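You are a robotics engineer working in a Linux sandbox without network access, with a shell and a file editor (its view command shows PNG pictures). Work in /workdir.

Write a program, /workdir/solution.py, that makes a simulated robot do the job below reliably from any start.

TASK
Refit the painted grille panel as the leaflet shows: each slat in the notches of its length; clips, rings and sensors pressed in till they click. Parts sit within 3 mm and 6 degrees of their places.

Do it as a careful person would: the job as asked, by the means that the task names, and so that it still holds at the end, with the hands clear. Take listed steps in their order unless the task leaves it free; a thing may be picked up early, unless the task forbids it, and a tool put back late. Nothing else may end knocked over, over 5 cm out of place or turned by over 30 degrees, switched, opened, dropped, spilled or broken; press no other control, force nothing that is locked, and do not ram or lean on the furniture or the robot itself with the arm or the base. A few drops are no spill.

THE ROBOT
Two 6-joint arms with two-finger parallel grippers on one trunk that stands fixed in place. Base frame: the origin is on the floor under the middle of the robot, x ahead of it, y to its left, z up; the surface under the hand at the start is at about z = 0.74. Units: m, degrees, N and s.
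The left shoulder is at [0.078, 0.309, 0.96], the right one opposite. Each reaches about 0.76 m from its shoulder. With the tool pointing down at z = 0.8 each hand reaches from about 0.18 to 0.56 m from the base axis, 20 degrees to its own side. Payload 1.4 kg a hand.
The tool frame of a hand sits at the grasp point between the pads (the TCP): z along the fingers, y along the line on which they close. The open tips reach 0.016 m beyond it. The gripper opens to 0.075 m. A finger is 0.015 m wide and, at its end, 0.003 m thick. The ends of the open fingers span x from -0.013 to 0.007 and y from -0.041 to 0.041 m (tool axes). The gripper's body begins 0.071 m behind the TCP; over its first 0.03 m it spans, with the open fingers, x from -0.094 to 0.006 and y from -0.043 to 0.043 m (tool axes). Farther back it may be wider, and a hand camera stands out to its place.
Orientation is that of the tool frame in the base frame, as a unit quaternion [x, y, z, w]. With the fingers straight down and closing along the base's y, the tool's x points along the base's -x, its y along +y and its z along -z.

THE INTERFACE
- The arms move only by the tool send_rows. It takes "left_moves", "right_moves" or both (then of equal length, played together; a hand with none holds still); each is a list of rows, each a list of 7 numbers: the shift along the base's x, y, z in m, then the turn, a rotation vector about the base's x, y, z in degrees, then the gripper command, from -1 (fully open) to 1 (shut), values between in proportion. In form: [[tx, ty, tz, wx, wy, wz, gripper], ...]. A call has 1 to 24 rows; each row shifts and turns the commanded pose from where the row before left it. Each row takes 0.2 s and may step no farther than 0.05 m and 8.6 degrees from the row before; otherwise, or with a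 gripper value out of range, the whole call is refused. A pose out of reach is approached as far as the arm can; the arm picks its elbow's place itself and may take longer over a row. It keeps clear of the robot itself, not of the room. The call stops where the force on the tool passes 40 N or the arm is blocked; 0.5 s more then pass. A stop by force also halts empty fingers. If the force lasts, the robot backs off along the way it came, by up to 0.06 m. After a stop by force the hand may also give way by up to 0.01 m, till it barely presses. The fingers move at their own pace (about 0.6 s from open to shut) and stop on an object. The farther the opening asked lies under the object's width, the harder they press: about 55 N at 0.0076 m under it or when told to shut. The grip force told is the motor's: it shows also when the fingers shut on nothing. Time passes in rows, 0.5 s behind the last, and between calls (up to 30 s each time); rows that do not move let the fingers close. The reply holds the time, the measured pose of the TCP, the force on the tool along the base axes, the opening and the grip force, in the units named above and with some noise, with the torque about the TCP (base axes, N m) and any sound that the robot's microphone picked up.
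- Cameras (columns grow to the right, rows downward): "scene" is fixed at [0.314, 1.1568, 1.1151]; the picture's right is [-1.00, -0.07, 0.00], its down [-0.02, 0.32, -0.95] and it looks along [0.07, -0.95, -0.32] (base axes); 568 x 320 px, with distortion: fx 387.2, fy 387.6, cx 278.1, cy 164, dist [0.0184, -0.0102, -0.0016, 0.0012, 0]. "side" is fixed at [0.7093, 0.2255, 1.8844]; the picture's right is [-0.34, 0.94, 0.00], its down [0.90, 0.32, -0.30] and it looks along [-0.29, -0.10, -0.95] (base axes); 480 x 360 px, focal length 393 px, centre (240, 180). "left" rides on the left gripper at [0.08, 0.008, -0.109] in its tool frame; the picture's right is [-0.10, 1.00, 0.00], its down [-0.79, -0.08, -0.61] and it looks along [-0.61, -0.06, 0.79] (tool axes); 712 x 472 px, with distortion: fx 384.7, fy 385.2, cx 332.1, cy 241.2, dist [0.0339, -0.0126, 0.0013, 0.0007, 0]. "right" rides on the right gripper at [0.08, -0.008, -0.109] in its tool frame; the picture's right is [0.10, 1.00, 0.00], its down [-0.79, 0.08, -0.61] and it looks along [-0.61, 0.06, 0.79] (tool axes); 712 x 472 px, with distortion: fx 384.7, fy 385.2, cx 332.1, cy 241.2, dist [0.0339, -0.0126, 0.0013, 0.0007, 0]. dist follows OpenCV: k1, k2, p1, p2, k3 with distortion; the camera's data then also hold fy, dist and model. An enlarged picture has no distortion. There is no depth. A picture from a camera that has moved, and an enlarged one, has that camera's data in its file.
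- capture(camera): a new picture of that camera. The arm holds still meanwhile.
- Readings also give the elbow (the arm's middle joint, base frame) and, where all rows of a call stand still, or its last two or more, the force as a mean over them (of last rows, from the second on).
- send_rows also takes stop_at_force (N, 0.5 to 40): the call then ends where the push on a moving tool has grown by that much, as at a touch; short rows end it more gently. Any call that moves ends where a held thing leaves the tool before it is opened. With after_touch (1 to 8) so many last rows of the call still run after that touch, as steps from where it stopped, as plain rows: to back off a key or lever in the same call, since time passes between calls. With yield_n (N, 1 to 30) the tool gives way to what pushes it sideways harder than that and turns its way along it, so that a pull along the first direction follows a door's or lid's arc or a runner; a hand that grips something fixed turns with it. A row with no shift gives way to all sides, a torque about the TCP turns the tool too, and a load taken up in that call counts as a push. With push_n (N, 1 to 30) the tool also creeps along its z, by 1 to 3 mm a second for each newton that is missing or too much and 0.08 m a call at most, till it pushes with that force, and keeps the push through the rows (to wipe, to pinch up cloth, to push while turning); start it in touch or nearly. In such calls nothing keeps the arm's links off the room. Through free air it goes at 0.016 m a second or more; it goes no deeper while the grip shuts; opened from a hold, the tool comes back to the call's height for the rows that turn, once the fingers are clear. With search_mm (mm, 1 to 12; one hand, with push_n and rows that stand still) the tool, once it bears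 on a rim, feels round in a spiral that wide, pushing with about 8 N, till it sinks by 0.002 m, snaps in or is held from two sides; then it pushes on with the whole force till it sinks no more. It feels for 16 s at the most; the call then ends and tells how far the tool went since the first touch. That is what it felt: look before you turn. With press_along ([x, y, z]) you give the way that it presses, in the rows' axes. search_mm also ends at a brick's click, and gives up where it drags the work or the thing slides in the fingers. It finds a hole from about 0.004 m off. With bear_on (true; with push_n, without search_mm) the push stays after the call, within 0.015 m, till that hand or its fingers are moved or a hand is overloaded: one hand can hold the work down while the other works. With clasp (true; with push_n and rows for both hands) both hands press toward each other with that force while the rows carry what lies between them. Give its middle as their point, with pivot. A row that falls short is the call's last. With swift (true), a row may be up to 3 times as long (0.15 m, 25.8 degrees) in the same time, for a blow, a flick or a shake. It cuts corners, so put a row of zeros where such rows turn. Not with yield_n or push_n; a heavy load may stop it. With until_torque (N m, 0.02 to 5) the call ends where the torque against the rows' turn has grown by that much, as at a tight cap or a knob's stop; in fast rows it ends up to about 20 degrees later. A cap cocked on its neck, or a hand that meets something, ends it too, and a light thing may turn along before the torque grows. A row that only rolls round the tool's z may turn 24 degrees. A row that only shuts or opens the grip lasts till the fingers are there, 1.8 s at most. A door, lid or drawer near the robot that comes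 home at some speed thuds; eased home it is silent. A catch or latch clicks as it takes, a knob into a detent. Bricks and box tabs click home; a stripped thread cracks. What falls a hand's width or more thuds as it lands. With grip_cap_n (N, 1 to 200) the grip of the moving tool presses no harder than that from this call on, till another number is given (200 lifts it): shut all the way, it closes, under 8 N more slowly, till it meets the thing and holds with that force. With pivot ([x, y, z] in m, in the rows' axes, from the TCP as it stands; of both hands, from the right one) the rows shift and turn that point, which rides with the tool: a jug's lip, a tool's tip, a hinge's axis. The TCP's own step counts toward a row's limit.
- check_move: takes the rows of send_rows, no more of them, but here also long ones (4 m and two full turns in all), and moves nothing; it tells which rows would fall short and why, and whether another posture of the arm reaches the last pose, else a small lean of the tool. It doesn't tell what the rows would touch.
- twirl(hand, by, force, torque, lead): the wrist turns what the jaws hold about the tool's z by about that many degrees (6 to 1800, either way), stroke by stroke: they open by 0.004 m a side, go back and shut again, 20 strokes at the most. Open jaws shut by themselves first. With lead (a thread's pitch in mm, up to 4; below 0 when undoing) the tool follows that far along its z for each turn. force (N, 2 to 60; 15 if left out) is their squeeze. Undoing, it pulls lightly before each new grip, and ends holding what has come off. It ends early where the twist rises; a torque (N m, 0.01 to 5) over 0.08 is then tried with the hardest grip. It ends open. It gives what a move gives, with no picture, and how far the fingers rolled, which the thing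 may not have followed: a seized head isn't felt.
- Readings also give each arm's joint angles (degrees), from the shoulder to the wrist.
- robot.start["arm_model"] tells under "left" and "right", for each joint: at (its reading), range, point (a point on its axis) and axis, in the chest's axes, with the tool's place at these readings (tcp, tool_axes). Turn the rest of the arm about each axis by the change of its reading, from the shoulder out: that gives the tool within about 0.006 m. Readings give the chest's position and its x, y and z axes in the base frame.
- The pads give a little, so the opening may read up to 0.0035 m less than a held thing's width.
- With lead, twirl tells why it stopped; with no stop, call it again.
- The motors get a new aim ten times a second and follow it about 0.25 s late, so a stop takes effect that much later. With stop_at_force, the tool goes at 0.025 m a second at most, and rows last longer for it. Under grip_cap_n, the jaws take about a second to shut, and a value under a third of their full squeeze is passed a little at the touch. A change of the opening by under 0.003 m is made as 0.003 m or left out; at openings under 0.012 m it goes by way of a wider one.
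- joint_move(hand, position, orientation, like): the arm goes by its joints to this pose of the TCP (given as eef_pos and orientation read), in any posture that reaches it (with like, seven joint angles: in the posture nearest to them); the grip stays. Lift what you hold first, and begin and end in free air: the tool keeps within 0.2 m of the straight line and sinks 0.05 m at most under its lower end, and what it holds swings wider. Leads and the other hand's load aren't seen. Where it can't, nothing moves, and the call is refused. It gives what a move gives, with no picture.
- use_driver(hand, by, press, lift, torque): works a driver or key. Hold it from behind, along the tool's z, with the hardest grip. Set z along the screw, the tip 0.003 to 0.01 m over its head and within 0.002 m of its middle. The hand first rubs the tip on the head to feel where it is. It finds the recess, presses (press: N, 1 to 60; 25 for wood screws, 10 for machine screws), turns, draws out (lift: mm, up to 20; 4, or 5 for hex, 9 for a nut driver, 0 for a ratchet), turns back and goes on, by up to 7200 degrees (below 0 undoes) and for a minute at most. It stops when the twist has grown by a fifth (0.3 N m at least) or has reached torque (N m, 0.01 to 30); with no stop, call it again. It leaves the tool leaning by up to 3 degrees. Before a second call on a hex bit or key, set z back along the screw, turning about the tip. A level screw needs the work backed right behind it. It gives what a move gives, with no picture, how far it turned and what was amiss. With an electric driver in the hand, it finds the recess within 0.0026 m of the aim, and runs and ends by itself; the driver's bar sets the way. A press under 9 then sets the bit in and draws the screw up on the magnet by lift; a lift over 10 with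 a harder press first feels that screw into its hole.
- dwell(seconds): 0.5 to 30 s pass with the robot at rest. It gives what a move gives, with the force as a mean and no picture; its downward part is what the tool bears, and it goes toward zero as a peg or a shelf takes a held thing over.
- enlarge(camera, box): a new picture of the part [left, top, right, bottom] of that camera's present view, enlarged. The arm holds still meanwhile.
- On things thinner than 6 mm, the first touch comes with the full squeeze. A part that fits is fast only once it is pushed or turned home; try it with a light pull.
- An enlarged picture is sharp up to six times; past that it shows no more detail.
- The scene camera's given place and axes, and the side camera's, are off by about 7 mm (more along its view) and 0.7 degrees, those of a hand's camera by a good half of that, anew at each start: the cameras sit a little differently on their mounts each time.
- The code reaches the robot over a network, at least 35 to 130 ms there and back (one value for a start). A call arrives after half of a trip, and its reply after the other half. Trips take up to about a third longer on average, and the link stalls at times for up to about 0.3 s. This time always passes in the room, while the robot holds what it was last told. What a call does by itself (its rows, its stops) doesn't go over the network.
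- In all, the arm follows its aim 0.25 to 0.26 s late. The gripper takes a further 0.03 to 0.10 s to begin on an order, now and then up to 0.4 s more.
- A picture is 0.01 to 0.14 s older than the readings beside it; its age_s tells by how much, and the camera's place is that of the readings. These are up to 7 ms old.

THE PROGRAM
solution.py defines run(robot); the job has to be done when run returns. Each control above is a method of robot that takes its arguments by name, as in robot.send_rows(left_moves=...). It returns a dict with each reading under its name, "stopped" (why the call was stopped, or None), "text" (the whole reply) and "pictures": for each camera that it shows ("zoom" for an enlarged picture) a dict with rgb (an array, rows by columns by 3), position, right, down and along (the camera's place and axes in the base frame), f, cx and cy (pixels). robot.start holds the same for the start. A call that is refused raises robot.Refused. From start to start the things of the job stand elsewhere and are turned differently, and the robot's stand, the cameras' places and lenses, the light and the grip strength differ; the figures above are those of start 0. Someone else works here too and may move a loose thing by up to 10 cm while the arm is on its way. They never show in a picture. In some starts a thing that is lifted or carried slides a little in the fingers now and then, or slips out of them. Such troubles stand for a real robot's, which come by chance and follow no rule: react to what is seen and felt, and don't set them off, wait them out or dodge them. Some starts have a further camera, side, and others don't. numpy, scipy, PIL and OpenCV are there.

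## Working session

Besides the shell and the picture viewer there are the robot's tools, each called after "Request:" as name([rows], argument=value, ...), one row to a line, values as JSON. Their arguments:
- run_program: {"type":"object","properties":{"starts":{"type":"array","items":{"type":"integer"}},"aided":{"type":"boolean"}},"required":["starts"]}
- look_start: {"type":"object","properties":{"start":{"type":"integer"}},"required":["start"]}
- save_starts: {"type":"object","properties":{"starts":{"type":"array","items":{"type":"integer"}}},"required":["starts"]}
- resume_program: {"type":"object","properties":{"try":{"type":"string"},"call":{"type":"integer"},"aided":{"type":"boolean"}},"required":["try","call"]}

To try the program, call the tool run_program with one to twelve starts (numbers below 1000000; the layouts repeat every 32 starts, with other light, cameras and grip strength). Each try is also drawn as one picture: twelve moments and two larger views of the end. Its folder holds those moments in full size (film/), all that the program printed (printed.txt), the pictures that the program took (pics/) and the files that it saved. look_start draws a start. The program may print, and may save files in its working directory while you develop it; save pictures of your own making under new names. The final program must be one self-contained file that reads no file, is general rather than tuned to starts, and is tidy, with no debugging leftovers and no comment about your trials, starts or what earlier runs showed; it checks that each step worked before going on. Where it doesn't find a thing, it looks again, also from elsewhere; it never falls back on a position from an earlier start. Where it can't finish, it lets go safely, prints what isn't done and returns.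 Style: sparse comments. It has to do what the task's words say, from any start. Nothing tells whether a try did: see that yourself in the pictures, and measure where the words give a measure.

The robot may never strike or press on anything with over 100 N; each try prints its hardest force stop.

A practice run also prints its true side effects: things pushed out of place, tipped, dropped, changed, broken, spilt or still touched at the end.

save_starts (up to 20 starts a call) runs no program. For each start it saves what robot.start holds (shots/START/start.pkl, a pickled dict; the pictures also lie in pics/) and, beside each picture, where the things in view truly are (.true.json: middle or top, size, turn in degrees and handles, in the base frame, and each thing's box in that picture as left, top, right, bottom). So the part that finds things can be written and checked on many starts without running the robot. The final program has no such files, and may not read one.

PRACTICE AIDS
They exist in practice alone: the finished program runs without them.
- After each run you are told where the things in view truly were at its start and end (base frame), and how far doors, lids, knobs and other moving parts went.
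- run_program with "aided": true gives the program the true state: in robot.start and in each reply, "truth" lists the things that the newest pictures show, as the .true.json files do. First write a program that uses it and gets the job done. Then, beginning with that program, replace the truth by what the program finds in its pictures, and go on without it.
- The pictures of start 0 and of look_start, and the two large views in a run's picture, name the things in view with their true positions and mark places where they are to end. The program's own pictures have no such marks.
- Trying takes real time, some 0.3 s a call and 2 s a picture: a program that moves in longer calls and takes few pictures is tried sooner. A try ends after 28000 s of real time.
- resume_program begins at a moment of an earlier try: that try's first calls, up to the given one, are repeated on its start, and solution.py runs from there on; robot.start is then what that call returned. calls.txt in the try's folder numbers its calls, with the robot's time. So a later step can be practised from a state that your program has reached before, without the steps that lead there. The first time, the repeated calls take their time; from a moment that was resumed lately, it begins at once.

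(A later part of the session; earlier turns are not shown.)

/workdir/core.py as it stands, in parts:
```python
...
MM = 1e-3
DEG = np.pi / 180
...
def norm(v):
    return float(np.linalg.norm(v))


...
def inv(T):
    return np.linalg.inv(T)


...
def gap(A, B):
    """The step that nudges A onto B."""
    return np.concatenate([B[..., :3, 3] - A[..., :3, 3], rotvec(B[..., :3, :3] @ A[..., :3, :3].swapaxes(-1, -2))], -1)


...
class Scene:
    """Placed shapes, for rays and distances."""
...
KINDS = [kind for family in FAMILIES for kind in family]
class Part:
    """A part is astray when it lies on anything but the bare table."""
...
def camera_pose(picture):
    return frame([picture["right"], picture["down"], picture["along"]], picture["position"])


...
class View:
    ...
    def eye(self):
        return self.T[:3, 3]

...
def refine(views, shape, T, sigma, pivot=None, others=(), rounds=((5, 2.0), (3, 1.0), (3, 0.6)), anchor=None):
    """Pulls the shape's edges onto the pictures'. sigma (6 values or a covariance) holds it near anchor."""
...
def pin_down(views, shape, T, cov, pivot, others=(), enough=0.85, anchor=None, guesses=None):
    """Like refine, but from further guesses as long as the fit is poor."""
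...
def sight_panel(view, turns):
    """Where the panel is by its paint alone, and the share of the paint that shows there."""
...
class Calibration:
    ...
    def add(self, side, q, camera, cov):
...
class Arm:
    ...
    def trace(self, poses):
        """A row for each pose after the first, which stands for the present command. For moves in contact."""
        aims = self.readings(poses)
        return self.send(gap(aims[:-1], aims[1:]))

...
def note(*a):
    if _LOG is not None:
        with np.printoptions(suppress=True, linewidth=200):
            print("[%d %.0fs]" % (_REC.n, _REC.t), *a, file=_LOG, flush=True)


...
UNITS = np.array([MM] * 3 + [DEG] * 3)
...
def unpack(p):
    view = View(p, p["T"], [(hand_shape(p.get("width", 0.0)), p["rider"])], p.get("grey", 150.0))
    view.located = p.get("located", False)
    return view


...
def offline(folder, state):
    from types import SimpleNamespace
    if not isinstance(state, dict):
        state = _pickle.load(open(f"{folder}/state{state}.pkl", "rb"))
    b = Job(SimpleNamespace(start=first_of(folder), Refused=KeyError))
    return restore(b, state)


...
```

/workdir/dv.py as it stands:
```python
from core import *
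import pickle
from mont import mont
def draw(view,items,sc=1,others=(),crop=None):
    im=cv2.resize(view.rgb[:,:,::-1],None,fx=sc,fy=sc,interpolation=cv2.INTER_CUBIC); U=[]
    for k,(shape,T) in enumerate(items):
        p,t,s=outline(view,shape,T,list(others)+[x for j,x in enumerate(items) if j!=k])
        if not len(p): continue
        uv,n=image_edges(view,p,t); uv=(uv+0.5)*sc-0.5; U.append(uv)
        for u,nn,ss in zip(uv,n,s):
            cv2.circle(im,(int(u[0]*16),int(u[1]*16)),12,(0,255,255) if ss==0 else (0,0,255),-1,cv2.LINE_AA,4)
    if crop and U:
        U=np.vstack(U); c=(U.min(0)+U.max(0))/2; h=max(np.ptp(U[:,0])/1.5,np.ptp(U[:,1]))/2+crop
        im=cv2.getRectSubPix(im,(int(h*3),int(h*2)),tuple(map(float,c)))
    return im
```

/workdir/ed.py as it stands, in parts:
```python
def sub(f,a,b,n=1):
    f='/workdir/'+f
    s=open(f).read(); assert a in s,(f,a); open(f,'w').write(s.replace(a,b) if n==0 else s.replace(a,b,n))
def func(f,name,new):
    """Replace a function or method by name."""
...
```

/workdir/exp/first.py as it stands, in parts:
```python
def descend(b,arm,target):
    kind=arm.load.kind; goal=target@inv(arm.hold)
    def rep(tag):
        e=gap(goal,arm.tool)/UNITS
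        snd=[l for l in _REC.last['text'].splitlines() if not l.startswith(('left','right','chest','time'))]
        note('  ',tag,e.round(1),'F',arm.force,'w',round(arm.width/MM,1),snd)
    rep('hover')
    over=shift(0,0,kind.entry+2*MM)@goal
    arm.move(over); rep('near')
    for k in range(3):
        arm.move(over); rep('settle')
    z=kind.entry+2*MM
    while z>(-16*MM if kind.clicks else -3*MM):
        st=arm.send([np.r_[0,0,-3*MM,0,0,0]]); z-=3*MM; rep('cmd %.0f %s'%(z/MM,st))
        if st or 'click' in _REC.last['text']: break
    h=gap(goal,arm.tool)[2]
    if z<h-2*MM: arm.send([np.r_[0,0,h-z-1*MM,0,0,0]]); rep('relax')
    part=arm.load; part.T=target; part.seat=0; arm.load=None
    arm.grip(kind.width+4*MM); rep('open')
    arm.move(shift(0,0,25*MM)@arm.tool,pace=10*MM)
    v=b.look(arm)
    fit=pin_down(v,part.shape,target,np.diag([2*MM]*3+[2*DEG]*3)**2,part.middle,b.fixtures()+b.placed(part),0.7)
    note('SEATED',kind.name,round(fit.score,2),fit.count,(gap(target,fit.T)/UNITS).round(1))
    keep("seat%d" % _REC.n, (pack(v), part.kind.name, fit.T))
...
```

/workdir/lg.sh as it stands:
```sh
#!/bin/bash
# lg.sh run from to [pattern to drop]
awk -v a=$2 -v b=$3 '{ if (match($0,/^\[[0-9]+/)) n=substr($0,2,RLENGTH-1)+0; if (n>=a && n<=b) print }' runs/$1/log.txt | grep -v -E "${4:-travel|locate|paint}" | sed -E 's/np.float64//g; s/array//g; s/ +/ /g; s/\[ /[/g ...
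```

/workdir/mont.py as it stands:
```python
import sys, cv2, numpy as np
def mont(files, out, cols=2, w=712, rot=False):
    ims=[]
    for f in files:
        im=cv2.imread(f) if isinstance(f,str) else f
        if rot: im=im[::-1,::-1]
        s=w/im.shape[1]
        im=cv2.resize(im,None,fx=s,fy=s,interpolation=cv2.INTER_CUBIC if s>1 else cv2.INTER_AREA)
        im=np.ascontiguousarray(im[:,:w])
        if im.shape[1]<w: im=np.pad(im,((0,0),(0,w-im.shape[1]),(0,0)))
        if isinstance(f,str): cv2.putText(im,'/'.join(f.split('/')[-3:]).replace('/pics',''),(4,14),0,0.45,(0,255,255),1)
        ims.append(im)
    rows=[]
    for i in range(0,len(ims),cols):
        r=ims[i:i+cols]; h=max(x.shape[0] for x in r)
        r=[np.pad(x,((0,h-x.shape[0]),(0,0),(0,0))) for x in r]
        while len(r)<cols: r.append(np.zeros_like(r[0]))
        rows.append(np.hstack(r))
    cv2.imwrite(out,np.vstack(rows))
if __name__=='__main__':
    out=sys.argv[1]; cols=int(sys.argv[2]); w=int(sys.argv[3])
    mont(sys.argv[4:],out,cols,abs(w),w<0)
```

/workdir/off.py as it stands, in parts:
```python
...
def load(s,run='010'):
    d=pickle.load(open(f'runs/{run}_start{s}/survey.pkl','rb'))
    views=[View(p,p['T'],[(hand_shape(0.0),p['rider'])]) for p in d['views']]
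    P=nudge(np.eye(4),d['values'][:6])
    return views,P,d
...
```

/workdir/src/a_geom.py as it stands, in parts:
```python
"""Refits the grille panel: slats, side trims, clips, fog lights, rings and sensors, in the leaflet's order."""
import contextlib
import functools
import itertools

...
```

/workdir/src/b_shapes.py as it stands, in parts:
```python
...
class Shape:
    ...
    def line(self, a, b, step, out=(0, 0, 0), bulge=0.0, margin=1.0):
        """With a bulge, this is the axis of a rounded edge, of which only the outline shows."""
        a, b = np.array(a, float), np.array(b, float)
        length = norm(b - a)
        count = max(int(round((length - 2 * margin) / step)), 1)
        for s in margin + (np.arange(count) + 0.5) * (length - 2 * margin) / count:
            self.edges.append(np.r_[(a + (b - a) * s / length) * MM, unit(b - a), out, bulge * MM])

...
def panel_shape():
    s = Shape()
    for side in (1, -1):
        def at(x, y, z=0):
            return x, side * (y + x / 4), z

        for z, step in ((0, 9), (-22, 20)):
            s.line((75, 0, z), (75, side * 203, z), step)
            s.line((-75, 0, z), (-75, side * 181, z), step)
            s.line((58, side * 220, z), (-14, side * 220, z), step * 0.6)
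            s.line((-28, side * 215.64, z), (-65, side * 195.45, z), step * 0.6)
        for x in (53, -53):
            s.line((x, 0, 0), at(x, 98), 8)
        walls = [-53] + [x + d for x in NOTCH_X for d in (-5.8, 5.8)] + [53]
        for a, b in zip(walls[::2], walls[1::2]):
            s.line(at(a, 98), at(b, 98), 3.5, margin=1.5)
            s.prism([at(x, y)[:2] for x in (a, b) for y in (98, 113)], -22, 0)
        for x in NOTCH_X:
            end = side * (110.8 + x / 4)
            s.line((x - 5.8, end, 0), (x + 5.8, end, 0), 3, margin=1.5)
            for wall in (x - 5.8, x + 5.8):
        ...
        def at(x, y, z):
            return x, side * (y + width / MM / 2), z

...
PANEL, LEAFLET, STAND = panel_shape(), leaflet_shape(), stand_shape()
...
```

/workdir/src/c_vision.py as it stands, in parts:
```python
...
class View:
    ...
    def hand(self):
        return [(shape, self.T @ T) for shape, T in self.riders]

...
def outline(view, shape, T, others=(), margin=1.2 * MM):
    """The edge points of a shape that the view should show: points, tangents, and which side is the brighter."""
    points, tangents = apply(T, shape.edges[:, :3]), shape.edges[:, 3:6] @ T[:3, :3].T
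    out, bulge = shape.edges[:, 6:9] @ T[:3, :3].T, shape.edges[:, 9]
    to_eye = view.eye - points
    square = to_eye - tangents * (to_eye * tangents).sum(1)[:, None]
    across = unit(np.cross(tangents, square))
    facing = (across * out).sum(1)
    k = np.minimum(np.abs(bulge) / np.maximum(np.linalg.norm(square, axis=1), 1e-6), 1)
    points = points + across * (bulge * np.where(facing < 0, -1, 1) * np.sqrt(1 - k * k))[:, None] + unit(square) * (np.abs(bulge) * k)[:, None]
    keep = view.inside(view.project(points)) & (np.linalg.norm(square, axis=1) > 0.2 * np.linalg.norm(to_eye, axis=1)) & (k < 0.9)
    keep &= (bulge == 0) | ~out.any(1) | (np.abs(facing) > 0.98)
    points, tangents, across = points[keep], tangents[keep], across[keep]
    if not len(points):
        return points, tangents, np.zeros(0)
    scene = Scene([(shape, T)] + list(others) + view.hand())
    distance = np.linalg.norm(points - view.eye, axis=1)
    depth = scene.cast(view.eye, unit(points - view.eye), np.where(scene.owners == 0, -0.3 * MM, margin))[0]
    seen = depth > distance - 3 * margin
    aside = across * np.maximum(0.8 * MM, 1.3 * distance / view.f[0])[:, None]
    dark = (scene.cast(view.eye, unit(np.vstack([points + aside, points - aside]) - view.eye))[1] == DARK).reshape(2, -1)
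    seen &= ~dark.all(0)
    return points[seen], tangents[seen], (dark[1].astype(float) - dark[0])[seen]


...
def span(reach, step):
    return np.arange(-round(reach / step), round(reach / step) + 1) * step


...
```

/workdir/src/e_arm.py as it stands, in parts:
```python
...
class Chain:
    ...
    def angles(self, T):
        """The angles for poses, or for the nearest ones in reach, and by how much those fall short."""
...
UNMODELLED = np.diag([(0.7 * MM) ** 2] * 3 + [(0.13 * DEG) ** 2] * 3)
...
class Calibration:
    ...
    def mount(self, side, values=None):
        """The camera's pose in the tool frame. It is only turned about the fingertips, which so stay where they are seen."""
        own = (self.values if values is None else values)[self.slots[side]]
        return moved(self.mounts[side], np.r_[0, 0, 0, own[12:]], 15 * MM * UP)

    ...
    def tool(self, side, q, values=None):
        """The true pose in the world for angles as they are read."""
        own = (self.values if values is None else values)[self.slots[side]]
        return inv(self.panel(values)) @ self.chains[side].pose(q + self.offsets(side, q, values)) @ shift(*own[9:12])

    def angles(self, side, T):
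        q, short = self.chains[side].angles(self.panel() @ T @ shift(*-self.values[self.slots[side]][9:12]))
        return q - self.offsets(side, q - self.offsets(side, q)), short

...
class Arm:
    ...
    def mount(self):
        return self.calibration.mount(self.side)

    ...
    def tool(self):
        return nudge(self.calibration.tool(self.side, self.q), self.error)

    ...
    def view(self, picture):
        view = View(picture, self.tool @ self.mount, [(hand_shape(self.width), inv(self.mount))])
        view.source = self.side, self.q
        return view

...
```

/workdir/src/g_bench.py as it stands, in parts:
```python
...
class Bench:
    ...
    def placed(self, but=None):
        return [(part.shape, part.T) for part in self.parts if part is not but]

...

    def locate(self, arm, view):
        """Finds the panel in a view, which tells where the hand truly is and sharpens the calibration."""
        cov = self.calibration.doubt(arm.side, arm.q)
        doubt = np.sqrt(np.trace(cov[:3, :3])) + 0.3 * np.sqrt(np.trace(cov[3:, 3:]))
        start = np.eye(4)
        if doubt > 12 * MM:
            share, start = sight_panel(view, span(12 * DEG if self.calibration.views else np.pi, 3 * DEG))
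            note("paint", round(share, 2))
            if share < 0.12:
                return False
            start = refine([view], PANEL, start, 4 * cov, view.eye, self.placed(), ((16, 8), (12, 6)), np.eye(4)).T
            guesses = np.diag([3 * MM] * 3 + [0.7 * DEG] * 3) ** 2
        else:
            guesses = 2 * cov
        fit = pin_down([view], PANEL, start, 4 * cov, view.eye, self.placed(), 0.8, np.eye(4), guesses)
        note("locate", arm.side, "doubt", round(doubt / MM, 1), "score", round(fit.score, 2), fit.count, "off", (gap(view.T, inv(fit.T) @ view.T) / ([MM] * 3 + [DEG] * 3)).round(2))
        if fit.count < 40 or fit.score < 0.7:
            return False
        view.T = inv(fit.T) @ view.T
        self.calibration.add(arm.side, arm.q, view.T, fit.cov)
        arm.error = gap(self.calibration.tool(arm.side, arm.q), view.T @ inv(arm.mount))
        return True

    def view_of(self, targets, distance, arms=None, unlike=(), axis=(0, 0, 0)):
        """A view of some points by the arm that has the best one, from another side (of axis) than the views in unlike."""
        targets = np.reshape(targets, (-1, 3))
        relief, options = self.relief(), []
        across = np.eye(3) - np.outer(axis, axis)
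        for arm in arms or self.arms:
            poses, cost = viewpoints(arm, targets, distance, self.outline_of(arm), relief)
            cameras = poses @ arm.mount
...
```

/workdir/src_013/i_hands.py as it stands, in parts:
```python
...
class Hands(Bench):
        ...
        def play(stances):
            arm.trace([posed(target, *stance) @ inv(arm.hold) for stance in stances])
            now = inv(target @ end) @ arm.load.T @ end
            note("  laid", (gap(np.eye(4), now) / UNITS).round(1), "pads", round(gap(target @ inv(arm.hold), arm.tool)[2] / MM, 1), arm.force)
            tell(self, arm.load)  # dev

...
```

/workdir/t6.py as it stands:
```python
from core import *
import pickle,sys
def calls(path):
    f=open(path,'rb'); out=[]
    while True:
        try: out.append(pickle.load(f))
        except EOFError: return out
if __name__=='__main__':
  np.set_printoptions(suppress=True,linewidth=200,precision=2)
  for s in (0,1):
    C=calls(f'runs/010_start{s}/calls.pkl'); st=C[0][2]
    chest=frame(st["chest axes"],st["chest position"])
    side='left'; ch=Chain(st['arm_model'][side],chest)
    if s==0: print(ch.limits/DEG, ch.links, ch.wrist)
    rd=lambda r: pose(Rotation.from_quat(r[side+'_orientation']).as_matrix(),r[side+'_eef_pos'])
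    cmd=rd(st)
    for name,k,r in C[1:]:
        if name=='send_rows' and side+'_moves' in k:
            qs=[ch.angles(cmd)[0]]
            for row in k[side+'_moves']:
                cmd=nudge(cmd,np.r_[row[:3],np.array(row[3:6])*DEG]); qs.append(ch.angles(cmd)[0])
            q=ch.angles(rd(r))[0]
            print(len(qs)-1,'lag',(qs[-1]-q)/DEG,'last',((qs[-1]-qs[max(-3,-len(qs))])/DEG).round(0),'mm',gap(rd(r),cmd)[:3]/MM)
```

```bash
cd /workdir; cat t18.py; cat sh.py; grep -h "HEIGHT.*slat" runs/014_start{0,1,4,5}/log.txt | cut -c1-150
```

```text
from t6 import *
import glob,re,os
np.set_printoptions(suppress=True,linewidth=220,precision=2)
run=sys.argv[1]; lo,hi=int(sys.argv[2]),int(sys.argv[3])
folder=f'runs/{run}'
C=calls(folder+'/calls.pkl')
states=sorted(int(re.findall(r'\d+',os.path.basename(f))[0]) for f in glob.glob(folder+'/state*.pkl'))
names=sorted((int(re.findall(r'\d+',os.path.basename(f))[0]),f) for f in glob.glob(folder+'/hold*.pkl')+glob.glob(folder+'/spot*.pkl'))
for n,f in names:
    if not lo<=n<=hi: continue
    b=offline(folder,max(s for s in states if s<=n))
    p,name,T=pickle.load(open(f,'rb'))[:3]; v=unpack(p)
    side=C[n][1]['camera']; arm=b.arms[side=='right']
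    q=arm.chain.angles(camera_pose(C[n][2]['pictures'][side])@inv(arm.nominal_mount))[0]
    cal=b.calibration; model=cal.tool(side,q)@cal.mount(side); v.T=model
    J=gap(model,cal.tool(side,q+1e-4*np.eye(6))@cal.mount(side))/1e-4
    cov=cal.doubt(side,q)+J.T@J*(1.0*DEG)**2
    others=[(x.shape,x.T) for x in b.parts if x.seat is not None]
    fit=pin_down([v],PANEL,np.eye(4),cov,v.eye,others,0.85)
    if fit.count<30: continue
    true=inv(fit.T)@model
    dq=cal.angles(side,true@inv(cal.mount(side)))[0]-q
    print(n,os.path.basename(f)[:4],side,name[:6],p['located'],round(fit.score,2),fit.count,'q',(q/DEG).round(0),'pitch',round(q[1:4].sum()/DEG),'dq',dq/DEG,'tip',(gap(cal.tool(side,q),true@inv(cal.mount(side)))[:3]/MM).round(1))
# sh.py run out cols sc names... : overlays of kept fits
from dv import *
import sys
K={k.name:k for k in KINDS}
run,out,cols,w=sys.argv[1],sys.argv[2],int(sys.argv[3]),int(sys.argv[4]); ims=[]
for n in sys.argv[5:]:
    n,*opt=n.split(':'); opt=''.join(opt)
    p,name,T=pickle.load(open(f'runs/{run}/{n}.pkl','rb'))[:3]; v=unpack(p)
    items=[(K[name].shape,T)]+([(PANEL,np.eye(4))] if 'p' in opt else [])
    if 'n' in opt: im=v.rgb[:,:,::-1].copy()
    else: im=draw(v,items,3 if 'c' in opt else 2,others=[] if 'p' in opt else [(PANEL,np.eye(4))],crop=60 if 'c' in opt else None)
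    if 'g' in opt: im=(255*(im/255.)**0.6).astype(np.uint8)
    im=np.ascontiguousarray(im); cv2.putText(im,n,(4,int(im.shape[1]/30)),0,im.shape[1]/900,(0,255,0),2); ims.append(im)
mont(ims,out,cols,w)
[69 132s] HEIGHT long slat -0.0 [ 0.3  0.9 -0.4  0.4  0.2  0.1] [ 0.8 -0.1  6.5]
[92 172s] HEIGHT longest slat -1.5 [ 0.2 -0.5 -1.6  0.1  0.4 -0.2] [0.7 0.9 7.6]
[116 209s] HEIGHT shortest slat -0.6 [ 0.7 -0.1 -1.   0.6 -0.1 -0. ] [-1.7  1.1 13.1]
[140 249s] HEIGHT short slat -0.5 [ 0.7 -0.4 -0.8  0.3  0.1  0. ] [-1.  -0.7  9.9]
[72 130s] HEIGHT shortest slat -1.3 [ 0.5  0.2 -1.6  0.4  0.1  0. ] [ 0.9 -0.2  4.9]
[98 174s] HEIGHT short slat -1.3 [ 0.6 -0.5 -1.3  0.  -0.4  0.1] [ 2.4 -0.1  3.6]
[125 219s] HEIGHT longest slat -1.3 [ 0.9  1.  -1.5  0.2 -0.   0.1] [-1.9 -0.2  2.2]
[151 260s] HEIGHT long slat -0.9 [ 1.3 -0.6 -1.   0.1 -0.1  0.1] [ 2.7 -1.1  2.3]
[70 126s] HEIGHT shortest slat -1.1 [-0.5  0.9 -1.3  0.2 -0.4 -0.5] [ 0.  -1.7 10.1]
[95 169s] HEIGHT long slat -2.5 [ 0.7 -0.3 -2.6  0.1  0.2  0.2] [-0.3 -1.1  3.6]
[123 222s] HEIGHT longest slat -0.4 [ 1.5  1.  -0.5  0.1 -0.2  0.4] [ 2.7 -2.5  6.3]
[150 267s] HEIGHT short slat -2.0 [-0.2  2.1 -1.5  0.5  0.6 -0.1] [-2.7 -2.5  4.4]
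[70 127s] HEIGHT shortest slat -1.8 [-0.2  0.8 -1.9  0.2  0.3  0. ] [ 0.8 -1.7 10.6]
[97 171s] HEIGHT long slat -1.4 [-0.   0.9 -1.1  0.3 -0.2  0.1] [ 1.3  1.9 -0.1]
[120 214s] HEIGHT short slat -0.3 [-1.  -1.  -0.3 -0.   0.2 -0.2] [-1.6  2.6  8.6]
[153 273s] HEIGHT short slat 5.4 [ 0.3  2.4  5.2  0.2 -0.3 -0.2] [-0.8 -2.2 23.6]
[164 286s] HEIGHT short slat 7.1 [ 1.9 -2.1  9.2 -2.6  0.4  0. ] [ 1.3 -2.   5.2]
[173 301s] HEIGHT short slat 3.3 [ 0.3 -0.3  3.4 -0.1  0.2 -0.4] [-2.1  0.4 23.5]
[645 1225s] HEIGHT longest slat -1.3 [ 1.5  0.3 -1.3  0.   0.2  0.3] [ 0.9 -0.6  9.5]
```

```bash
cd /workdir; cp -r src src_014; cat > e1.py <<'EOF'
from ed import *
sub('src/b_shapes.py','for z, step in ((0, 9), (-22, 20)):','for z, step in ((0, 6), (-22, 18)):')
sub('src/b_shapes.py','s.line((x, 0, 0), at(x, 98), 8)','s.line((x, 0, 0), at(x, 98), 6)')
func('src/e_arm.py','doubt','''
    def doubt(self, side, q, play=0.0):
        """The covariance of the camera's pose as it is reckoned for these angles, if each has so much play."""
        poses = [self.tool(side, q, values) @ self.mount(side, values) for values in self.values + self.spread.T / 100]
        poses += list(self.tool(side, q + play / 100 * np.eye(6)) @ self.mount(side))
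        J = gap(self.tool(side, q) @ self.mount(side), np.array(poses)) * 100
        return J.T @ J + UNMODELLED
''')
sub('src/g_bench.py','''        note("locate", arm.side''','''        if fit.score < 0.75 and doubt <= 12 * MM:
            cov = self.calibration.doubt(arm.side, arm.q, 0.8 * DEG)
            wider = pin_down([view], PANEL, start, 4 * cov, view.eye, self.placed(), 0.8, guesses=cov)
            note("wider", round(fit.score, 2), fit.count, round(wider.score, 2), wider.count)
            fit = wider if wider.score > fit.score + 0.1 and wider.count > 30 else fit
        note("locate", arm.side''')
sub('src/g_bench.py','if fit.count < 40 or fit.score < 0.7:','if fit.count < 16 or fit.score < 0.7 + 0.004 * max(50 - fit.count, 0):')
EOF
python3 e1.py; python3 build.py
cat > t21.py <<'EOF'
# replay locate on saved hold/spot views
from t6 import *
import glob,re,os,core
np.set_printoptions(suppress=True,linewidth=220,precision=1)
for run in sys.argv[1:]:
  folder=f'runs/{run}'
  C=calls(folder+'/calls.pkl')
  states=sorted(int(re.findall(r'\d+',os.path.basename(f))[0]) for f in glob.glob(folder+'/state*.pkl'))
  names=sorted((int(re.findall(r'\d+',os.path.basename(f))[0]),f) for f in glob.glob(folder+'/hold*.pkl')+glob.glob(folder+'/spot*.pkl'))
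  tot=0
  for n,f in names:
    p,name,T=pickle.load(open(f,'rb'))[:3]
    tot+=1
    if p['located']: continue
    b=offline(folder,max(s for s in states if s<=n))
    v=unpack(p)
    side=C[n][1]['camera']; arm=b.arms[side=='right']
    arm.q=q=arm.chain.angles(camera_pose(C[n][2]['pictures'][side])@inv(arm.nominal_mount))[0]
    cal=b.calibration; model=cal.tool(side,q)@cal.mount(side); v.T=model; tool=cal.tool(side,q)
    cands=[x for x in b.parts if x.seat is None and x.kind.name==name]
    if cands and 'hold' in f: min(cands,key=lambda x:norm(x.T[:3,3]-T[:3,3])).T=T
    log=[]
    core.note=lambda *a: log.append(a)
    ok=b.locate(arm,v)
    near=abs(T[0,3])<0.09 and abs(T[1,3])<0.22
    if ok or near: print(run[4:],n,os.path.basename(f)[:4],name[:6],'SEAT' if near else '',ok,[l[1:] if l[0]=='wider' else l[5:7] for l in log],'tip',(gap(tool,v.T@inv(cal.mount(side)))[:3]/MM).round(1))
  print(run,tot)
EOF
time python3 t21.py 014_start0 014_start1 014_start4 014_start5 | cut -c1-130
```

```text
start0 127 spot short   True [(0.96, 30)] tip [ 0.9 -0.2  0.3]
start0 133 hold short   True [(0.95, 27)] tip [ 0.8 -0.4  0.3]
start0 517 spot push c  True [(0.95, 36)] tip [-0.6 -0.6 -0.3]
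start0 544 spot fog li  True [(0.93, 40)] tip [-0.1 -1.   0.2]
start0 549 hold fog li  True [(0.96, 32)] tip [-0.4 -1.1 -0.6]
start0 621 spot fog li  True [(0.96, 37)] tip [-0.2  0.6  0.2]
start0 628 hold fog li  True [(0.95, 32)] tip [-0.4  1.3 -0.1]
start0 630 hold fog li SEAT True [(0.98, 45)] tip [-0.3  0.3  0.3]
start0 675 spot parkin  True [(0.93, 39)] tip [0.5 1.4 0.7]
start0 680 hold parkin  True [(0.93, 40)] tip [ 0.8  0.9 -0.1]
014_start0 70
start1 136 spot long s  True [(0.98, 48)] tip [ 0.2 -0.3  0.2]
start1 143 hold long s  True [(0.97, 33)] tip [-0.4 -0.5 -0.7]
start1 286 spot push c  True [(0.97, 30)] tip [ 1.1 -0.6 -0.2]
start1 292 spot push c  True [(0.87, 34)] tip [ 0.9  0.1 -0.1]
start1 298 hold push c  True [(0.84, 35)] tip [ 0.7  0.  -0.7]
start1 313 spot push c  True [(0.98, 23)] tip [-0.2 -2.2 -0. ]
start1 321 spot push c  True [(0.91, 21)] tip [ 0.6 -1.1  0.2]
start1 323 spot push c  True [(0.95, 30)] tip [-0.1 -2.   0.2]
start1 325 spot push c  True [(0.97, 24)] tip [ 0.6 -1.8 -0.3]
start1 332 hold push c  True [(0.97, 33)] tip [ 0.4 -1.3 -1.3]
start1 380 hold push c SEAT True [(0.94, 42)] tip [-0.3  1.1  0.8]
start1 436 hold push c  True [(0.97, 34)] tip [ 1.3 -0.6 -0.9]
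start1 451 hold push c  True [(0.91, 42)] tip [-0.3 -0.5 -0.4]
start1 479 spot fog li  True [(0.9, 26)] tip [-2.   0.6  1.1]
start1 484 hold fog li  True [(0.96, 33)] tip [-1.4 -0.6 -0.8]
start1 539 hold fog li SEAT True [(0.97, 38)] tip [-1.3 -1.   1. ]
start1 590 spot parkin  True [(0.95, 17)] tip [ 0.5 -0.9  0.7]
start1 596 hold parkin  True [(0.96, 16)] tip [0.4 0.1 0.1]
start1 625 hold parkin SEAT True [(0.94, 43)] tip [-0.6  0.4  0.2]
start1 646 hold parkin SEAT True [(0.92, 43)] tip [ 0.1  1.  -0.3]
start1 667 hold parkin SEAT True [(0.94, 41)] tip [-0.9 -0.6  0.6]
014_start1 69
start4 273 spot push c  True [(0.96, 37)] tip [ 0.2  1.9 -0.1]
start4 281 hold push c  True [(0.96, 30)] tip [-0.1  2.9 -0.6]
start4 335 spot push c  True [(0.91, 31)] tip [-0.1  1.4  0.9]
start4 340 hold push c  True [(0.98, 26)] tip [-0.4  0.1  0. ]
start4 342 hold push c  True [(0.98, 29)] tip [0.1 1.1 0.1]
start4 350 spot push c  True [(0.94, 42)] tip [ 0.2 -0.3  0.5]
start4 356 hold push c  True [(0.92, 35)] tip [-0.1 -0.9 -0.2]
start4 412 hold push c  True [(0.98, 36)] tip [-0.1  0.2  0.6]
start4 502 spot push c  True [(0.81, 38)] tip [0.1 1.2 1. ]
start4 529 hold push c SEAT True [(0.95, 33)] tip [ 0.9  0.4 -0.1]
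start4 547 hold push c SEAT True [(0.92, 24)] tip [ 0.9 -0.5 -1.3]
start4 568 hold push c SEAT False [(0.8, 11)] tip [ 0. -0.  0.]
start4 591 hold push c SEAT False [(0.87, 9)] tip [0. 0. 0.]
start4 626 spot fog li  True [(0.98, 23)] tip [-0.  -0.3 -0.1]
start4 632 hold fog li  True [(0.97, 20)] tip [ 0.1 -0.7  0. ]
start4 684 hold fog li SEAT True [(0.98, 49)] tip [-0.9  0.4  0.4]
start4 710 hold fog li  True [(0.87, 27)] tip [0.2 0.3 1.1]
start4 730 spot parkin  True [(0.98, 45)] tip [-0.9  0.2  0.9]
start4 736 hold parkin  True [(0.97, 47)] tip [-0.8  0.6  0.1]
start4 755 spot parkin  True [(0.98, 24)] tip [ 0.6 -0.2  0.7]
start4 762 hold parkin  True [(0.98, 21)] tip [ 0.2 -0.7  0.3]
start4 765 hold parkin SEAT True [(0.98, 52)] tip [-0.   0.9 -0.6]
start4 786 hold parkin SEAT True [(0.97, 51)] tip [ 0.3  1.3 -1. ]
014_start4 81
start5 109 spot short   True [(0.97, 24)] tip [ 0.8 -1.1  1.1]
start5 114 hold short   True [(0.98, 20)] tip [ 0.7 -0.8  0.9]
start5 1056 spot push c  True [(0.8, 27)] tip [-1.   0.8  0.4]
start5 1065 hold push c  True [(0.95, 27)] tip [1.4 1.7 0.6]
start5 1071 spot push c  True [(0.95, 27)] tip [1.9 1.5 0.8]
start5 1079 hold push c  True [(0.95, 19)] tip [0.9 1.2 0.9]
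start5 1114 spot push c  True [(0.94, 27)] tip [0.3 2.6 0.3]
start5 1121 hold push c  True [(0.97, 17)] tip [-0.1  2.2  0.4]
start5 1141 spot push c  True [(0.86, 21)] tip [-0.7  0.5 -1.6]
start5 1149 hold push c  True [(0.98, 30)] tip [-2.5 -0.8 -0.7]
start5 1182 hold push c  True [(0.93, 47)] tip [-2.8  3.1  0.8]
start5 1198 hold push c  True [(0.97, 54)] tip [-0.   0.8  0.9]
start5 1200 hold push c SEAT True [(0.99, 46)] tip [-1.5 -1.5  1. ]
start5 1269 spot fog li  True [(0.75, 40, 0.73, 41), (0.75, 40)] tip [ 0.6 -3.3  1.2]
start5 1277 hold fog li SEAT True [(0.98, 37)] tip [ 0.2 -2.5  0.8]
start5 1304 hold fog li SEAT True [(0.98, 49)] tip [-2.7  1.   0.7]
start5 1362 hold parkin SEAT True [(0.41, 72, 0.72, 83), (0.72, 83)] tip [-8.1  5.3 -1.4]
start5 1382 hold parkin SEAT False [(0.66, 72, 0.73, 80), (0.66, 72)] tip [-0.  0. -0.]
start5 1399 hold parkin SEAT True [(0.63, 73, 0.76, 89), (0.76, 89)] tip [-7.3  4.4 -1.4]
start5 1418 hold parkin SEAT True [(0.59, 79, 0.9, 77), (0.9, 77)] tip [-5.7  5.  -0.7]
start5 1462 hold parkin SEAT False [(0.52, 90, 0.67, 89), (0.67, 89)] tip [-0.  0. -0.]
start5 1481 hold parkin SEAT False [(0.55, 83, 0.66, 88), (0.66, 88)] tip [ 0.  0. -0.]
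start5 1499 hold parkin SEAT False [(0.56, 85, 0.65, 87), (0.56, 85)] tip [ 0.  0. -0.]
014_start5 93
real	0m12.872s
user	0m19.578s
sys	0m0.366s
```

```bash
cd /workdir; cat dv.py | head -40; W=170 ./lg.sh 014_start5 1350 1366 "paint|sink"; python3 sh.py 014_start5 tmp/a.png 2 700 hold1362:p hold1462:p
```

```text
from core import *
import pickle
from mont import mont
def draw(view,items,sc=1,others=(),crop=None):
    im=cv2.resize(view.rgb[:,:,::-1],None,fx=sc,fy=sc,interpolation=cv2.INTER_CUBIC); U=[]
    for k,(shape,T) in enumerate(items):
        p,t,s=outline(view,shape,T,list(others)+[x for j,x in enumerate(items) if j!=k])
        if not len(p): continue
        uv,n=image_edges(view,p,t); uv=(uv+0.5)*sc-0.5; U.append(uv)
        for u,nn,ss in zip(uv,n,s):
            cv2.circle(im,(int(u[0]*16),int(u[1]*16)),12,(0,255,255) if ss==0 else (0,0,255),-1,cv2.LINE_AA,4)
    if crop and U:
        U=np.vstack(U); c=(U.min(0)+U.max(0))/2; h=max(np.ptp(U[:,0])/1.5,np.ptp(U[:,1]))/2+crop
        im=cv2.getRectSubPix(im,(int(h*3),int(h*2)),tuple(map(float,c)))
    return im
[1350 2482s] locate left doubt 2.4 score 0.0 0 off [0.0 0.0 0.0 0.0 0.0 0.]
[1350 2482s] spot parking sensor 0.91 (0.91, 1.0, 81) moved [11.8 -3.5 -0.1] False
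[1350 2482s] take left parking sensor cost 0.2 tilt (0, 0, 110) miss [11.5 -4.4 -1.8 -0.5 0.1 20.3]
[1351 2484s] travel left [154.0 293.0 26.] miss [-0.1 -0.0 0.9] [0.1 -0.3 -0.1] None
[1352 2484s] locate left doubt 2.4 score 0.0 0 off [0.0 0.0 0.0 0.0 0.0 0.]
[1352 2484s] spot parking sensor 0.91 (0.91, 1.0, 82) moved [-1.6 0.5 0.6] False
[1352 2484s] take left parking sensor cost 0.2 tilt (0, 0, 111) miss [-0.9 0.2 1.0 -0.2 -0.4 0.3]
[1357 2489s] at part [0.9 0.3 1.6 0.1 0.2 0.2]
[1358 2490s] gripped 20.5
[1360 2491s] locate left doubt 2.4 score 0.0 0 off [0.0 0.0 0.0 0.0 0.0 0.]
[1360 2491s] hold 0.85 55 [-1.6 0.0 -1.5 0.1 -0.1 0.] width 20.5 False
[1360 2491s] truth-est [16.6 -19.6 3.7] z 0.775 tilt 0 est 0.7 yaw 
[1360 2491s] put 0.0 (0, 0, -10)
[1360 2491s] present miss [-197.1 -459.3 13.7 0.1 0.1 -120.7]
[1361 2496s] travel left [-46.0 -166.0 40.] miss [-1.6 1.3 -4.1] [0.4 -0.3 -0.2] None
[1362 2496s] locate left doubt 2.4 score 0.37 52 off [-2.07 2.01 -1.09 0.2 0.17 0.09]
[1362 2496s] hold 0.87 55 [0.2 0.0 -0.3 -0.1 -0.1 -0.] width 20.5 False
[1362 2496s] truth-est [1.7 -10.0 3.2] z 0.793 tilt 1 est 0.9 yaw 
[1362 2496s] present miss [-1.1 1.3 -4.6 0.4 -0.0 -0.2]
[1366 2500s] dip 0 [0.0 0.] [-0.5 0.4 17.7 -0.2 -0.1 0.]
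```

View /workdir/tmp/a.png

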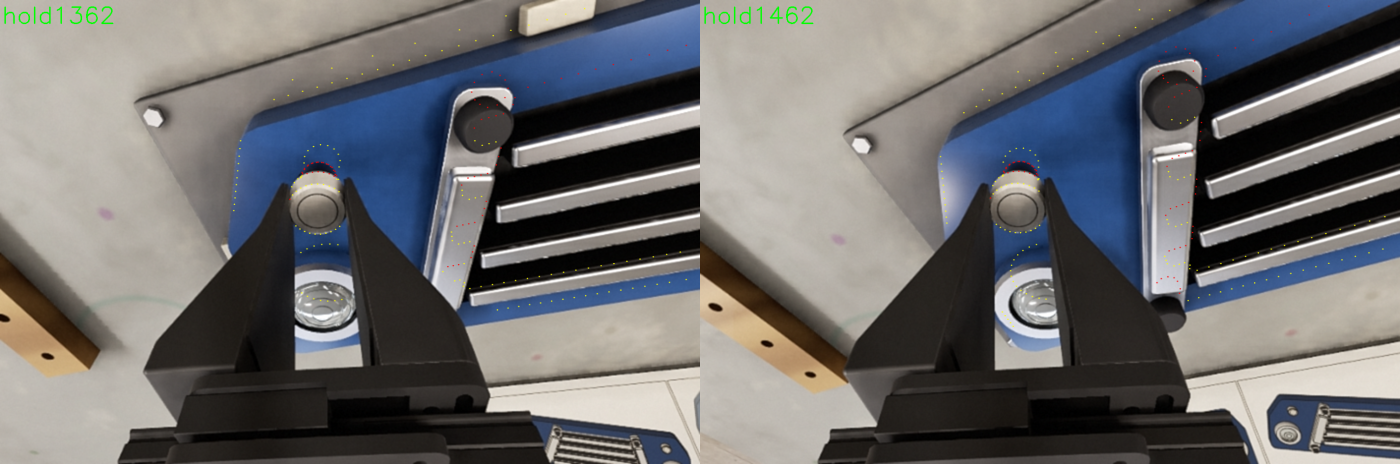

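```bash
cd /workdir; cat > t22.py <<'EOF'
from t6 import *
from dv import *
import glob,re,os,core
np.set_printoptions(suppress=True,linewidth=220,precision=1)
run=sys.argv[1]; folder=f'runs/{run}'
C=calls(folder+'/calls.pkl')
states=sorted(int(re.findall(r'\d+',os.path.basename(f))[0]) for f in glob.glob(folder+'/state*.pkl'))
ims=[]
for n in map(int,sys.argv[2:]):
    p,name,T=pickle.load(open(f'{folder}/hold{n}.pkl','rb'))[:3]
    b=offline(folder,max(s for s in states if s<=n)); v=unpack(p)
    side=C[n][1]['camera']; arm=b.arms[side=='right']
    arm.q=q=arm.chain.angles(camera_pose(C[n][2]['pictures'][side])@inv(arm.nominal_mount))[0]
    cal=b.calibration; model=cal.tool(side,q)@cal.mount(side); v.T=model; tool=cal.tool(side,q)
    others=[(x.shape,x.T) for x in b.parts if x.seat is not None]+[(KINDS[-1].shape,T)]
    print(q/DEG,[(x.kind.name[:7],x.seat) for x in b.parts])
    for play in (0.8,1.5,3):
        cov=cal.doubt(side,q,play*DEG)
        fit=pin_down([v],PANEL,np.eye(4),4*cov,v.eye,others,0.9,guesses=cov)
        fit2=refine([v],PANEL,fit.T,[0.02]*3+[0.1]*3,v.eye,others)
        for f in (fit,fit2):
            true=inv(f.T)@model
            print(n,play,round(f.score,2),f.count,'dq',(cal.angles(side,true@inv(cal.mount(side)))[0]-q)/DEG,'tip',gap(tool,true@inv(cal.mount(side)))[:3]/MM)
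    ims.append(draw(v,[(PANEL,fit2.T)],2,others))
mont(ims,'tmp/a.png',2,800)
EOF
python3 t22.py 014_start5 1362 1462
```

```text
[-46.5  63.8  30.1  81.    2.  -40.1] [('shortes', 0), ('long sl', 0), ('longest', 0), ('side tr', 1), ('side tr', 0), ('push cl', 0), ('push cl', 2), ('push cl', 1), ('push cl', 3), ('fog lig', 0), ('fog lig', 1), ('fog lig', 0), ('fog lig', 1), ('parking', 0), ('parking', None)]
1362 0.8 0.72 83 dq [-0.3 -2.2  4.7 -1.5 -0.  -0.5] tip [-8.1  5.3 -1.4]
1362 0.8 0.74 88 dq [-0.2 -3.1  6.3 -2.7  0.1 -0.3] tip [-8.4  5.9 -1.1]
1362 1.5 0.73 86 dq [-0.2 -2.6  5.5 -2.1  0.1 -0.4] tip [-8.3  5.6 -1.2]
1362 1.5 0.74 88 dq [-0.2 -3.1  6.3 -2.7  0.1 -0.2] tip [-8.4  5.9 -1.1]
1362 3 0.78 82 dq [-0.7 -7.6 11.2 -3.9 -1.  -0.8] tip [-14.3  10.8  13.9]
1362 3 0.76 83 dq [-0.6 -8.1 12.1 -4.5 -0.9 -0.7] tip [-14.5  11.1  14. ]
[-47.   62.8  31.6  79.7   2.7 -30.6] [('shortes', 0), ('long sl', 0), ('longest', 0), ('side tr', 1), ('side tr', 0), ('push cl', 0), ('push cl', 2), ('push cl', 1), ('push cl', 3), ('fog lig', 0), ('fog lig', 1), ('fog lig', 0), ('fog lig', 1), ('parking', 0)]
1462 0.8 0.74 73 dq [-0.2 -2.1  4.6 -1.7 -0.1 -0.4] tip [-7.3  5.1 -1.4]
1462 0.8 0.73 74 dq [-0.2 -2.8  5.7 -2.5  0.1 -0.2] tip [-7.5  5.6 -1.1]
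1462 1.5 0.75 73 dq [-0.2 -2.6  5.3 -2.2  0.  -0.3] tip [-7.4  5.5 -1.2]
1462 1.5 0.74 75 dq [-0.1 -2.7  5.6 -2.4  0.1 -0.2] tip [-7.5  5.7 -1.1]
1462 3 0.74 64 dq [-0.9 -5.6  7.9 -1.8 -1.9 -1.4] tip [-12.7   9.5  11.9]
1462 3 0.8 65 dq [-0.6 -8.3 12.6 -5.2 -1.3 -0.7] tip [-13.5  12.2  13.2]
```

View /workdir/tmp/a.png

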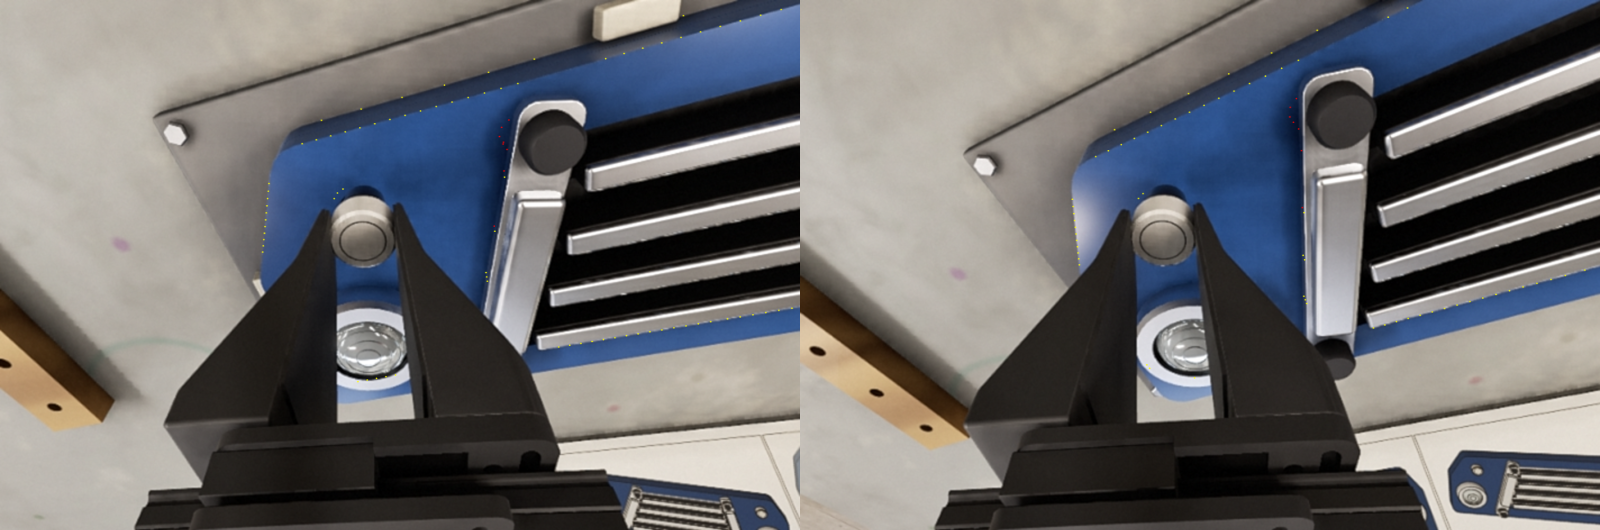

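```bash
cd /workdir; cat > e2.py <<'EOF'
from ed import *
sub('src/a_geom.py','import contextlib\n','import contextlib\nimport copy\n')
sub('src/c_vision.py','''    scene = Scene([(shape, T)] + list(others) + view.hand())
    distance''','''    if shape is PANEL:
        others = [(other, T @ place) for other, place in others]
    scene = Scene([(shape, T)] + list(others) + view.hand())
    distance''')
sub('src/c_vision.py','''"""The edge points of a shape that the view should show: points, tangents, and which side is the brighter."""''',
'''"""The edge points of a shape that the view should show: points, tangents, and which side is the brighter.
    The panel is the world's frame, so the other things move with it."""''')
func('src/g_bench.py','locate','''
    def locate(self, arm, view):
        """Finds the panel in a view, which tells where the hand truly is and sharpens the calibration."""
        laden, others = copy.copy(view), self.placed(arm.load)
        if arm.load is not None:
            laden.riders = view.riders + [(arm.load.shape, inv(arm.mount) @ arm.hold)]
        cov = self.calibration.doubt(arm.side, arm.q)
        doubt = np.sqrt(np.trace(cov[:3, :3])) + 0.3 * np.sqrt(np.trace(cov[3:, 3:]))
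        if doubt > 12 * MM:
            share, start = sight_panel(view, span(12 * DEG if self.calibration.views else np.pi, 3 * DEG))
            note("paint", round(share, 2))
            if share < 0.12:
                return False
            start = refine([laden], PANEL, start, 4 * cov, view.eye, others, ((16, 8), (12, 6)), np.eye(4)).T
            fit = pin_down([laden], PANEL, start, 4 * cov, view.eye, others, 0.8, np.eye(4), np.diag([3 * MM] * 3 + [0.7 * DEG] * 3) ** 2)
        else:
            fit = pin_down([laden], PANEL, np.eye(4), 4 * cov, view.eye, others, 0.8, guesses=2 * cov)
            if fit.count > 30 and fit.score < 0.8:
                cov = self.calibration.doubt(arm.side, arm.q, 0.8 * DEG)
                wider = pin_down([laden], PANEL, np.eye(4), 4 * cov, view.eye, others, guesses=cov)
                note("wider", round(fit.score, 2), fit.count, round(wider.score, 2), wider.count)
                fit = wider if wider.score > fit.score + 0.1 and wider.count > 30 else fit
        note("locate", arm.side, "doubt", round(doubt / MM, 1), "score", round(fit.score, 2), fit.count, "off", (gap(view.T, inv(fit.T) @ view.T) / UNITS).round(2))
        if fit.count < 16 or fit.score < 0.7 + 0.004 * max(50 - fit.count, 0):
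            return False
        view.T = inv(fit.T) @ view.T
        self.calibration.add(arm.side, arm.q, view.T, fit.cov)
        arm.error = gap(self.calibration.tool(arm.side, arm.q), view.T @ inv(arm.mount))
        return True
''')
sub('t21.py',"    if cands and 'hold' in f: min(cands,key=lambda x:norm(x.T[:3,3]-T[:3,3])).T=T",
"    arm.load=None\n    if 'hold' in f: arm.load=Part([k for k in KINDS if k.name==name][0],T); arm.hold=inv(p['T']@inv(arm.mount))@T; b.parts=[x for x in b.parts if x.seat is not None]")
EOF
python3 e2.py; python3 build.py; python3 t21.py 014_start4 014_start5 | grep SEAT | cut -c1-130
```

```text
start4 529 hold push c SEAT True [(0.95, 34)] tip [ 0.9  0.4 -0.1]
start4 547 hold push c SEAT False [(0.93, 8)] tip [0. 0. 0.]
start4 568 hold push c SEAT False [(0.0, 0)] tip [ 0. -0.  0.]
start4 591 hold push c SEAT False [(0.0, 0)] tip [0. 0. 0.]
start4 684 hold fog li SEAT True [(0.98, 42)] tip [-0.9  0.4  0.4]
start4 765 hold parkin SEAT True [(0.98, 52)] tip [-0.   0.9 -0.6]
start4 786 hold parkin SEAT True [(0.97, 51)] tip [ 0.3  1.3 -1. ]
start5 1200 hold push c SEAT True [(0.99, 46)] tip [-1.5 -1.5  1. ]
start5 1277 hold fog li SEAT True [(0.98, 37)] tip [ 0.2 -2.5  0.8]
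start5 1304 hold fog li SEAT True [(0.98, 49)] tip [-2.7  1.   0.7]
start5 1362 hold parkin SEAT True [(0.63, 71, 0.95, 71), (0.95, 71)] tip [-8.1  5.3 -1.5]
start5 1382 hold parkin SEAT True [(0.65, 74, 0.94, 66), (0.94, 66)] tip [-7.4  4.9 -2.3]
start5 1399 hold parkin SEAT True [(0.65, 70, 0.96, 74), (0.96, 74)] tip [-7.3  4.4 -1.5]
start5 1418 hold parkin SEAT True [(0.62, 76, 0.95, 76), (0.95, 76)] tip [-5.7  5.  -0.8]
start5 1462 hold parkin SEAT True [(0.7, 63, 0.96, 61), (0.96, 61)] tip [-7.3  5.1 -1.4]
start5 1481 hold parkin SEAT True [(0.77, 54, 0.96, 59), (0.96, 59)] tip [-6.4  5.7 -1.8]
start5 1499 hold parkin SEAT True [(0.77, 54, 0.95, 59), (0.95, 59)] tip [-7.6  5.5 -2.1]
```

```bash
cd /workdir; sed -i 's/if fit.count > 30 and fit.score < 0.8:/if fit.count > 30 and fit.score < 0.85:/; s/wider.score > fit.score + 0.1 and/wider.score > fit.score + 0.06 and/' src/g_bench.py; python3 sh.py 014_start4 tmp/a.png 2 700 hold529:p hold568:p; grep -h "\] put " runs/014_start{0,1,4,5}/log.txt | awk '{print $4,$5,$6,$7}' | tr '\n' ';'
```

```text
0.0 (0, 0, -91);1.2 (0, 0, -90);1.2 (0, 0, -91);0.2 (0, 0, -90);1.2 (30, 0, 14);0.2 (37, 0, 14);0.2 (30, 0, -14);0.2 (56, -1, 1);0.2 (59, -1, 71);0.2 (59, -1, 72);0.0 (1, 0, 90);0.0 (55, -1, 1);0.0 (55, -1, 2);0.0 (55, -1, 2);0.0 (55, -1, 2);0.2 (57, 0, 20);0.2 (56, 0, 20);0.5 (17, 16, -95);0.2 (53, 0, 1);0.0 (-1, 0, -80);0.0 (17, 0, 30);0.2 (18, 0, 30);0.2 (0, 0, 30);0.0 (23, 0, 0);0.0 (0, 0, 10);1.2 (0, 1, -90);0.2 (1, 0, -90);1.2 (18, 0, -90);0.2 (6, 0, -91);0.2 (30, 0, -14);0.2 (30, 0, -14);1.2 (54, 0, 14);1.2 (54, 0, 14);0.2 (60, 0, 10);0.2 (-53, 0, -148);0.0 (17, 0, 120);0.2 (54, 0, 0);0.2 (55, -1, 0);0.0 (39, 0, 90);0.0 (55, 0, 0);0.0 (32, 0, 20);0.0 (37, 0, 0);0.2 (15, 0, 30);0.2 (18, 0, 20);0.0 (-1, 0, 0);0.0 (23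, 0, -70);0.0 (23, 0, -70);0.0 (26, 0, -80);1.2 (0, 1, -90);0.0 (0, 0, -90);1.2 (0, 0, -90);0.2 (30, 0, 91);1.2 (30, 0, -14);5.2 (-1, 0, 14);5.2 (-1, 0, 14);0.0 (-1, 0, 120);0.0 (54, 0, 0);0.0 (28, 0, 90);0.0 (55, 0, 0);0.0 (-1, 0, 90);0.2 (54, 1, -1);0.2 (54, 1, -1);0.2 (54, 1, -1);0.5 (17, -16, 95);0.2 (58, 1, 19);0.2 (58, 1, 18);0.2 (58, 1, 18);0.2 (59, 1, 18);0.0 (0, 0, 0);0.0 (35, 0, 0);0.2 (0, 0, 50);0.2 (-1, 0, 60);0.0 (0, 0, 0);0.0 (0, 0, -150);0.0 (1, 0, -150);0.0 (1, 0, -150);1.2 (0, 1, -90);0.0 (30, 1, 90);0.2 (0, 0, -90);0.2 (0, 0, -90);0.2 (0, 0, -90);0.2 (0, 0, -90);1.2 (0, 1, -91);0.2 (0, 0, -14);0.2 (0, 0, -14);0.2 (0, 0, -14);0.2 (24, 0, -13);0.2 (0, 0, 14);0.2 (0, 0, 14);0.2 (0, 0, 14);0.2 (0, 0, -14);0.2 (0, 0, 14);0.0 (-19, 0, 90);0.0 (56, 2, -3);0.0 (18, 0, 90);0.0 (56, 0, 0);1.6 (-37, 0, 180);0.0 (-1, 0, 90);0.2 (57, 0, 0);0.0 (-1, 0, 0);0.0 (0, 0, 0);0.2 (0, 0, 0);0.2 (27, 0, 0);0.0 (0, 2, 0);0.0 (0, 0, -10);0.0 (0, 0, -10);0.0 (-1, 0, 0);0.0 (-1, 0, 0);0.0 (0, -1, -20);0.0 (0, -1, -20);0.0 (0, -1, -20);0.0 (0, -1, 30);0.0 (0, 0, 50);
```

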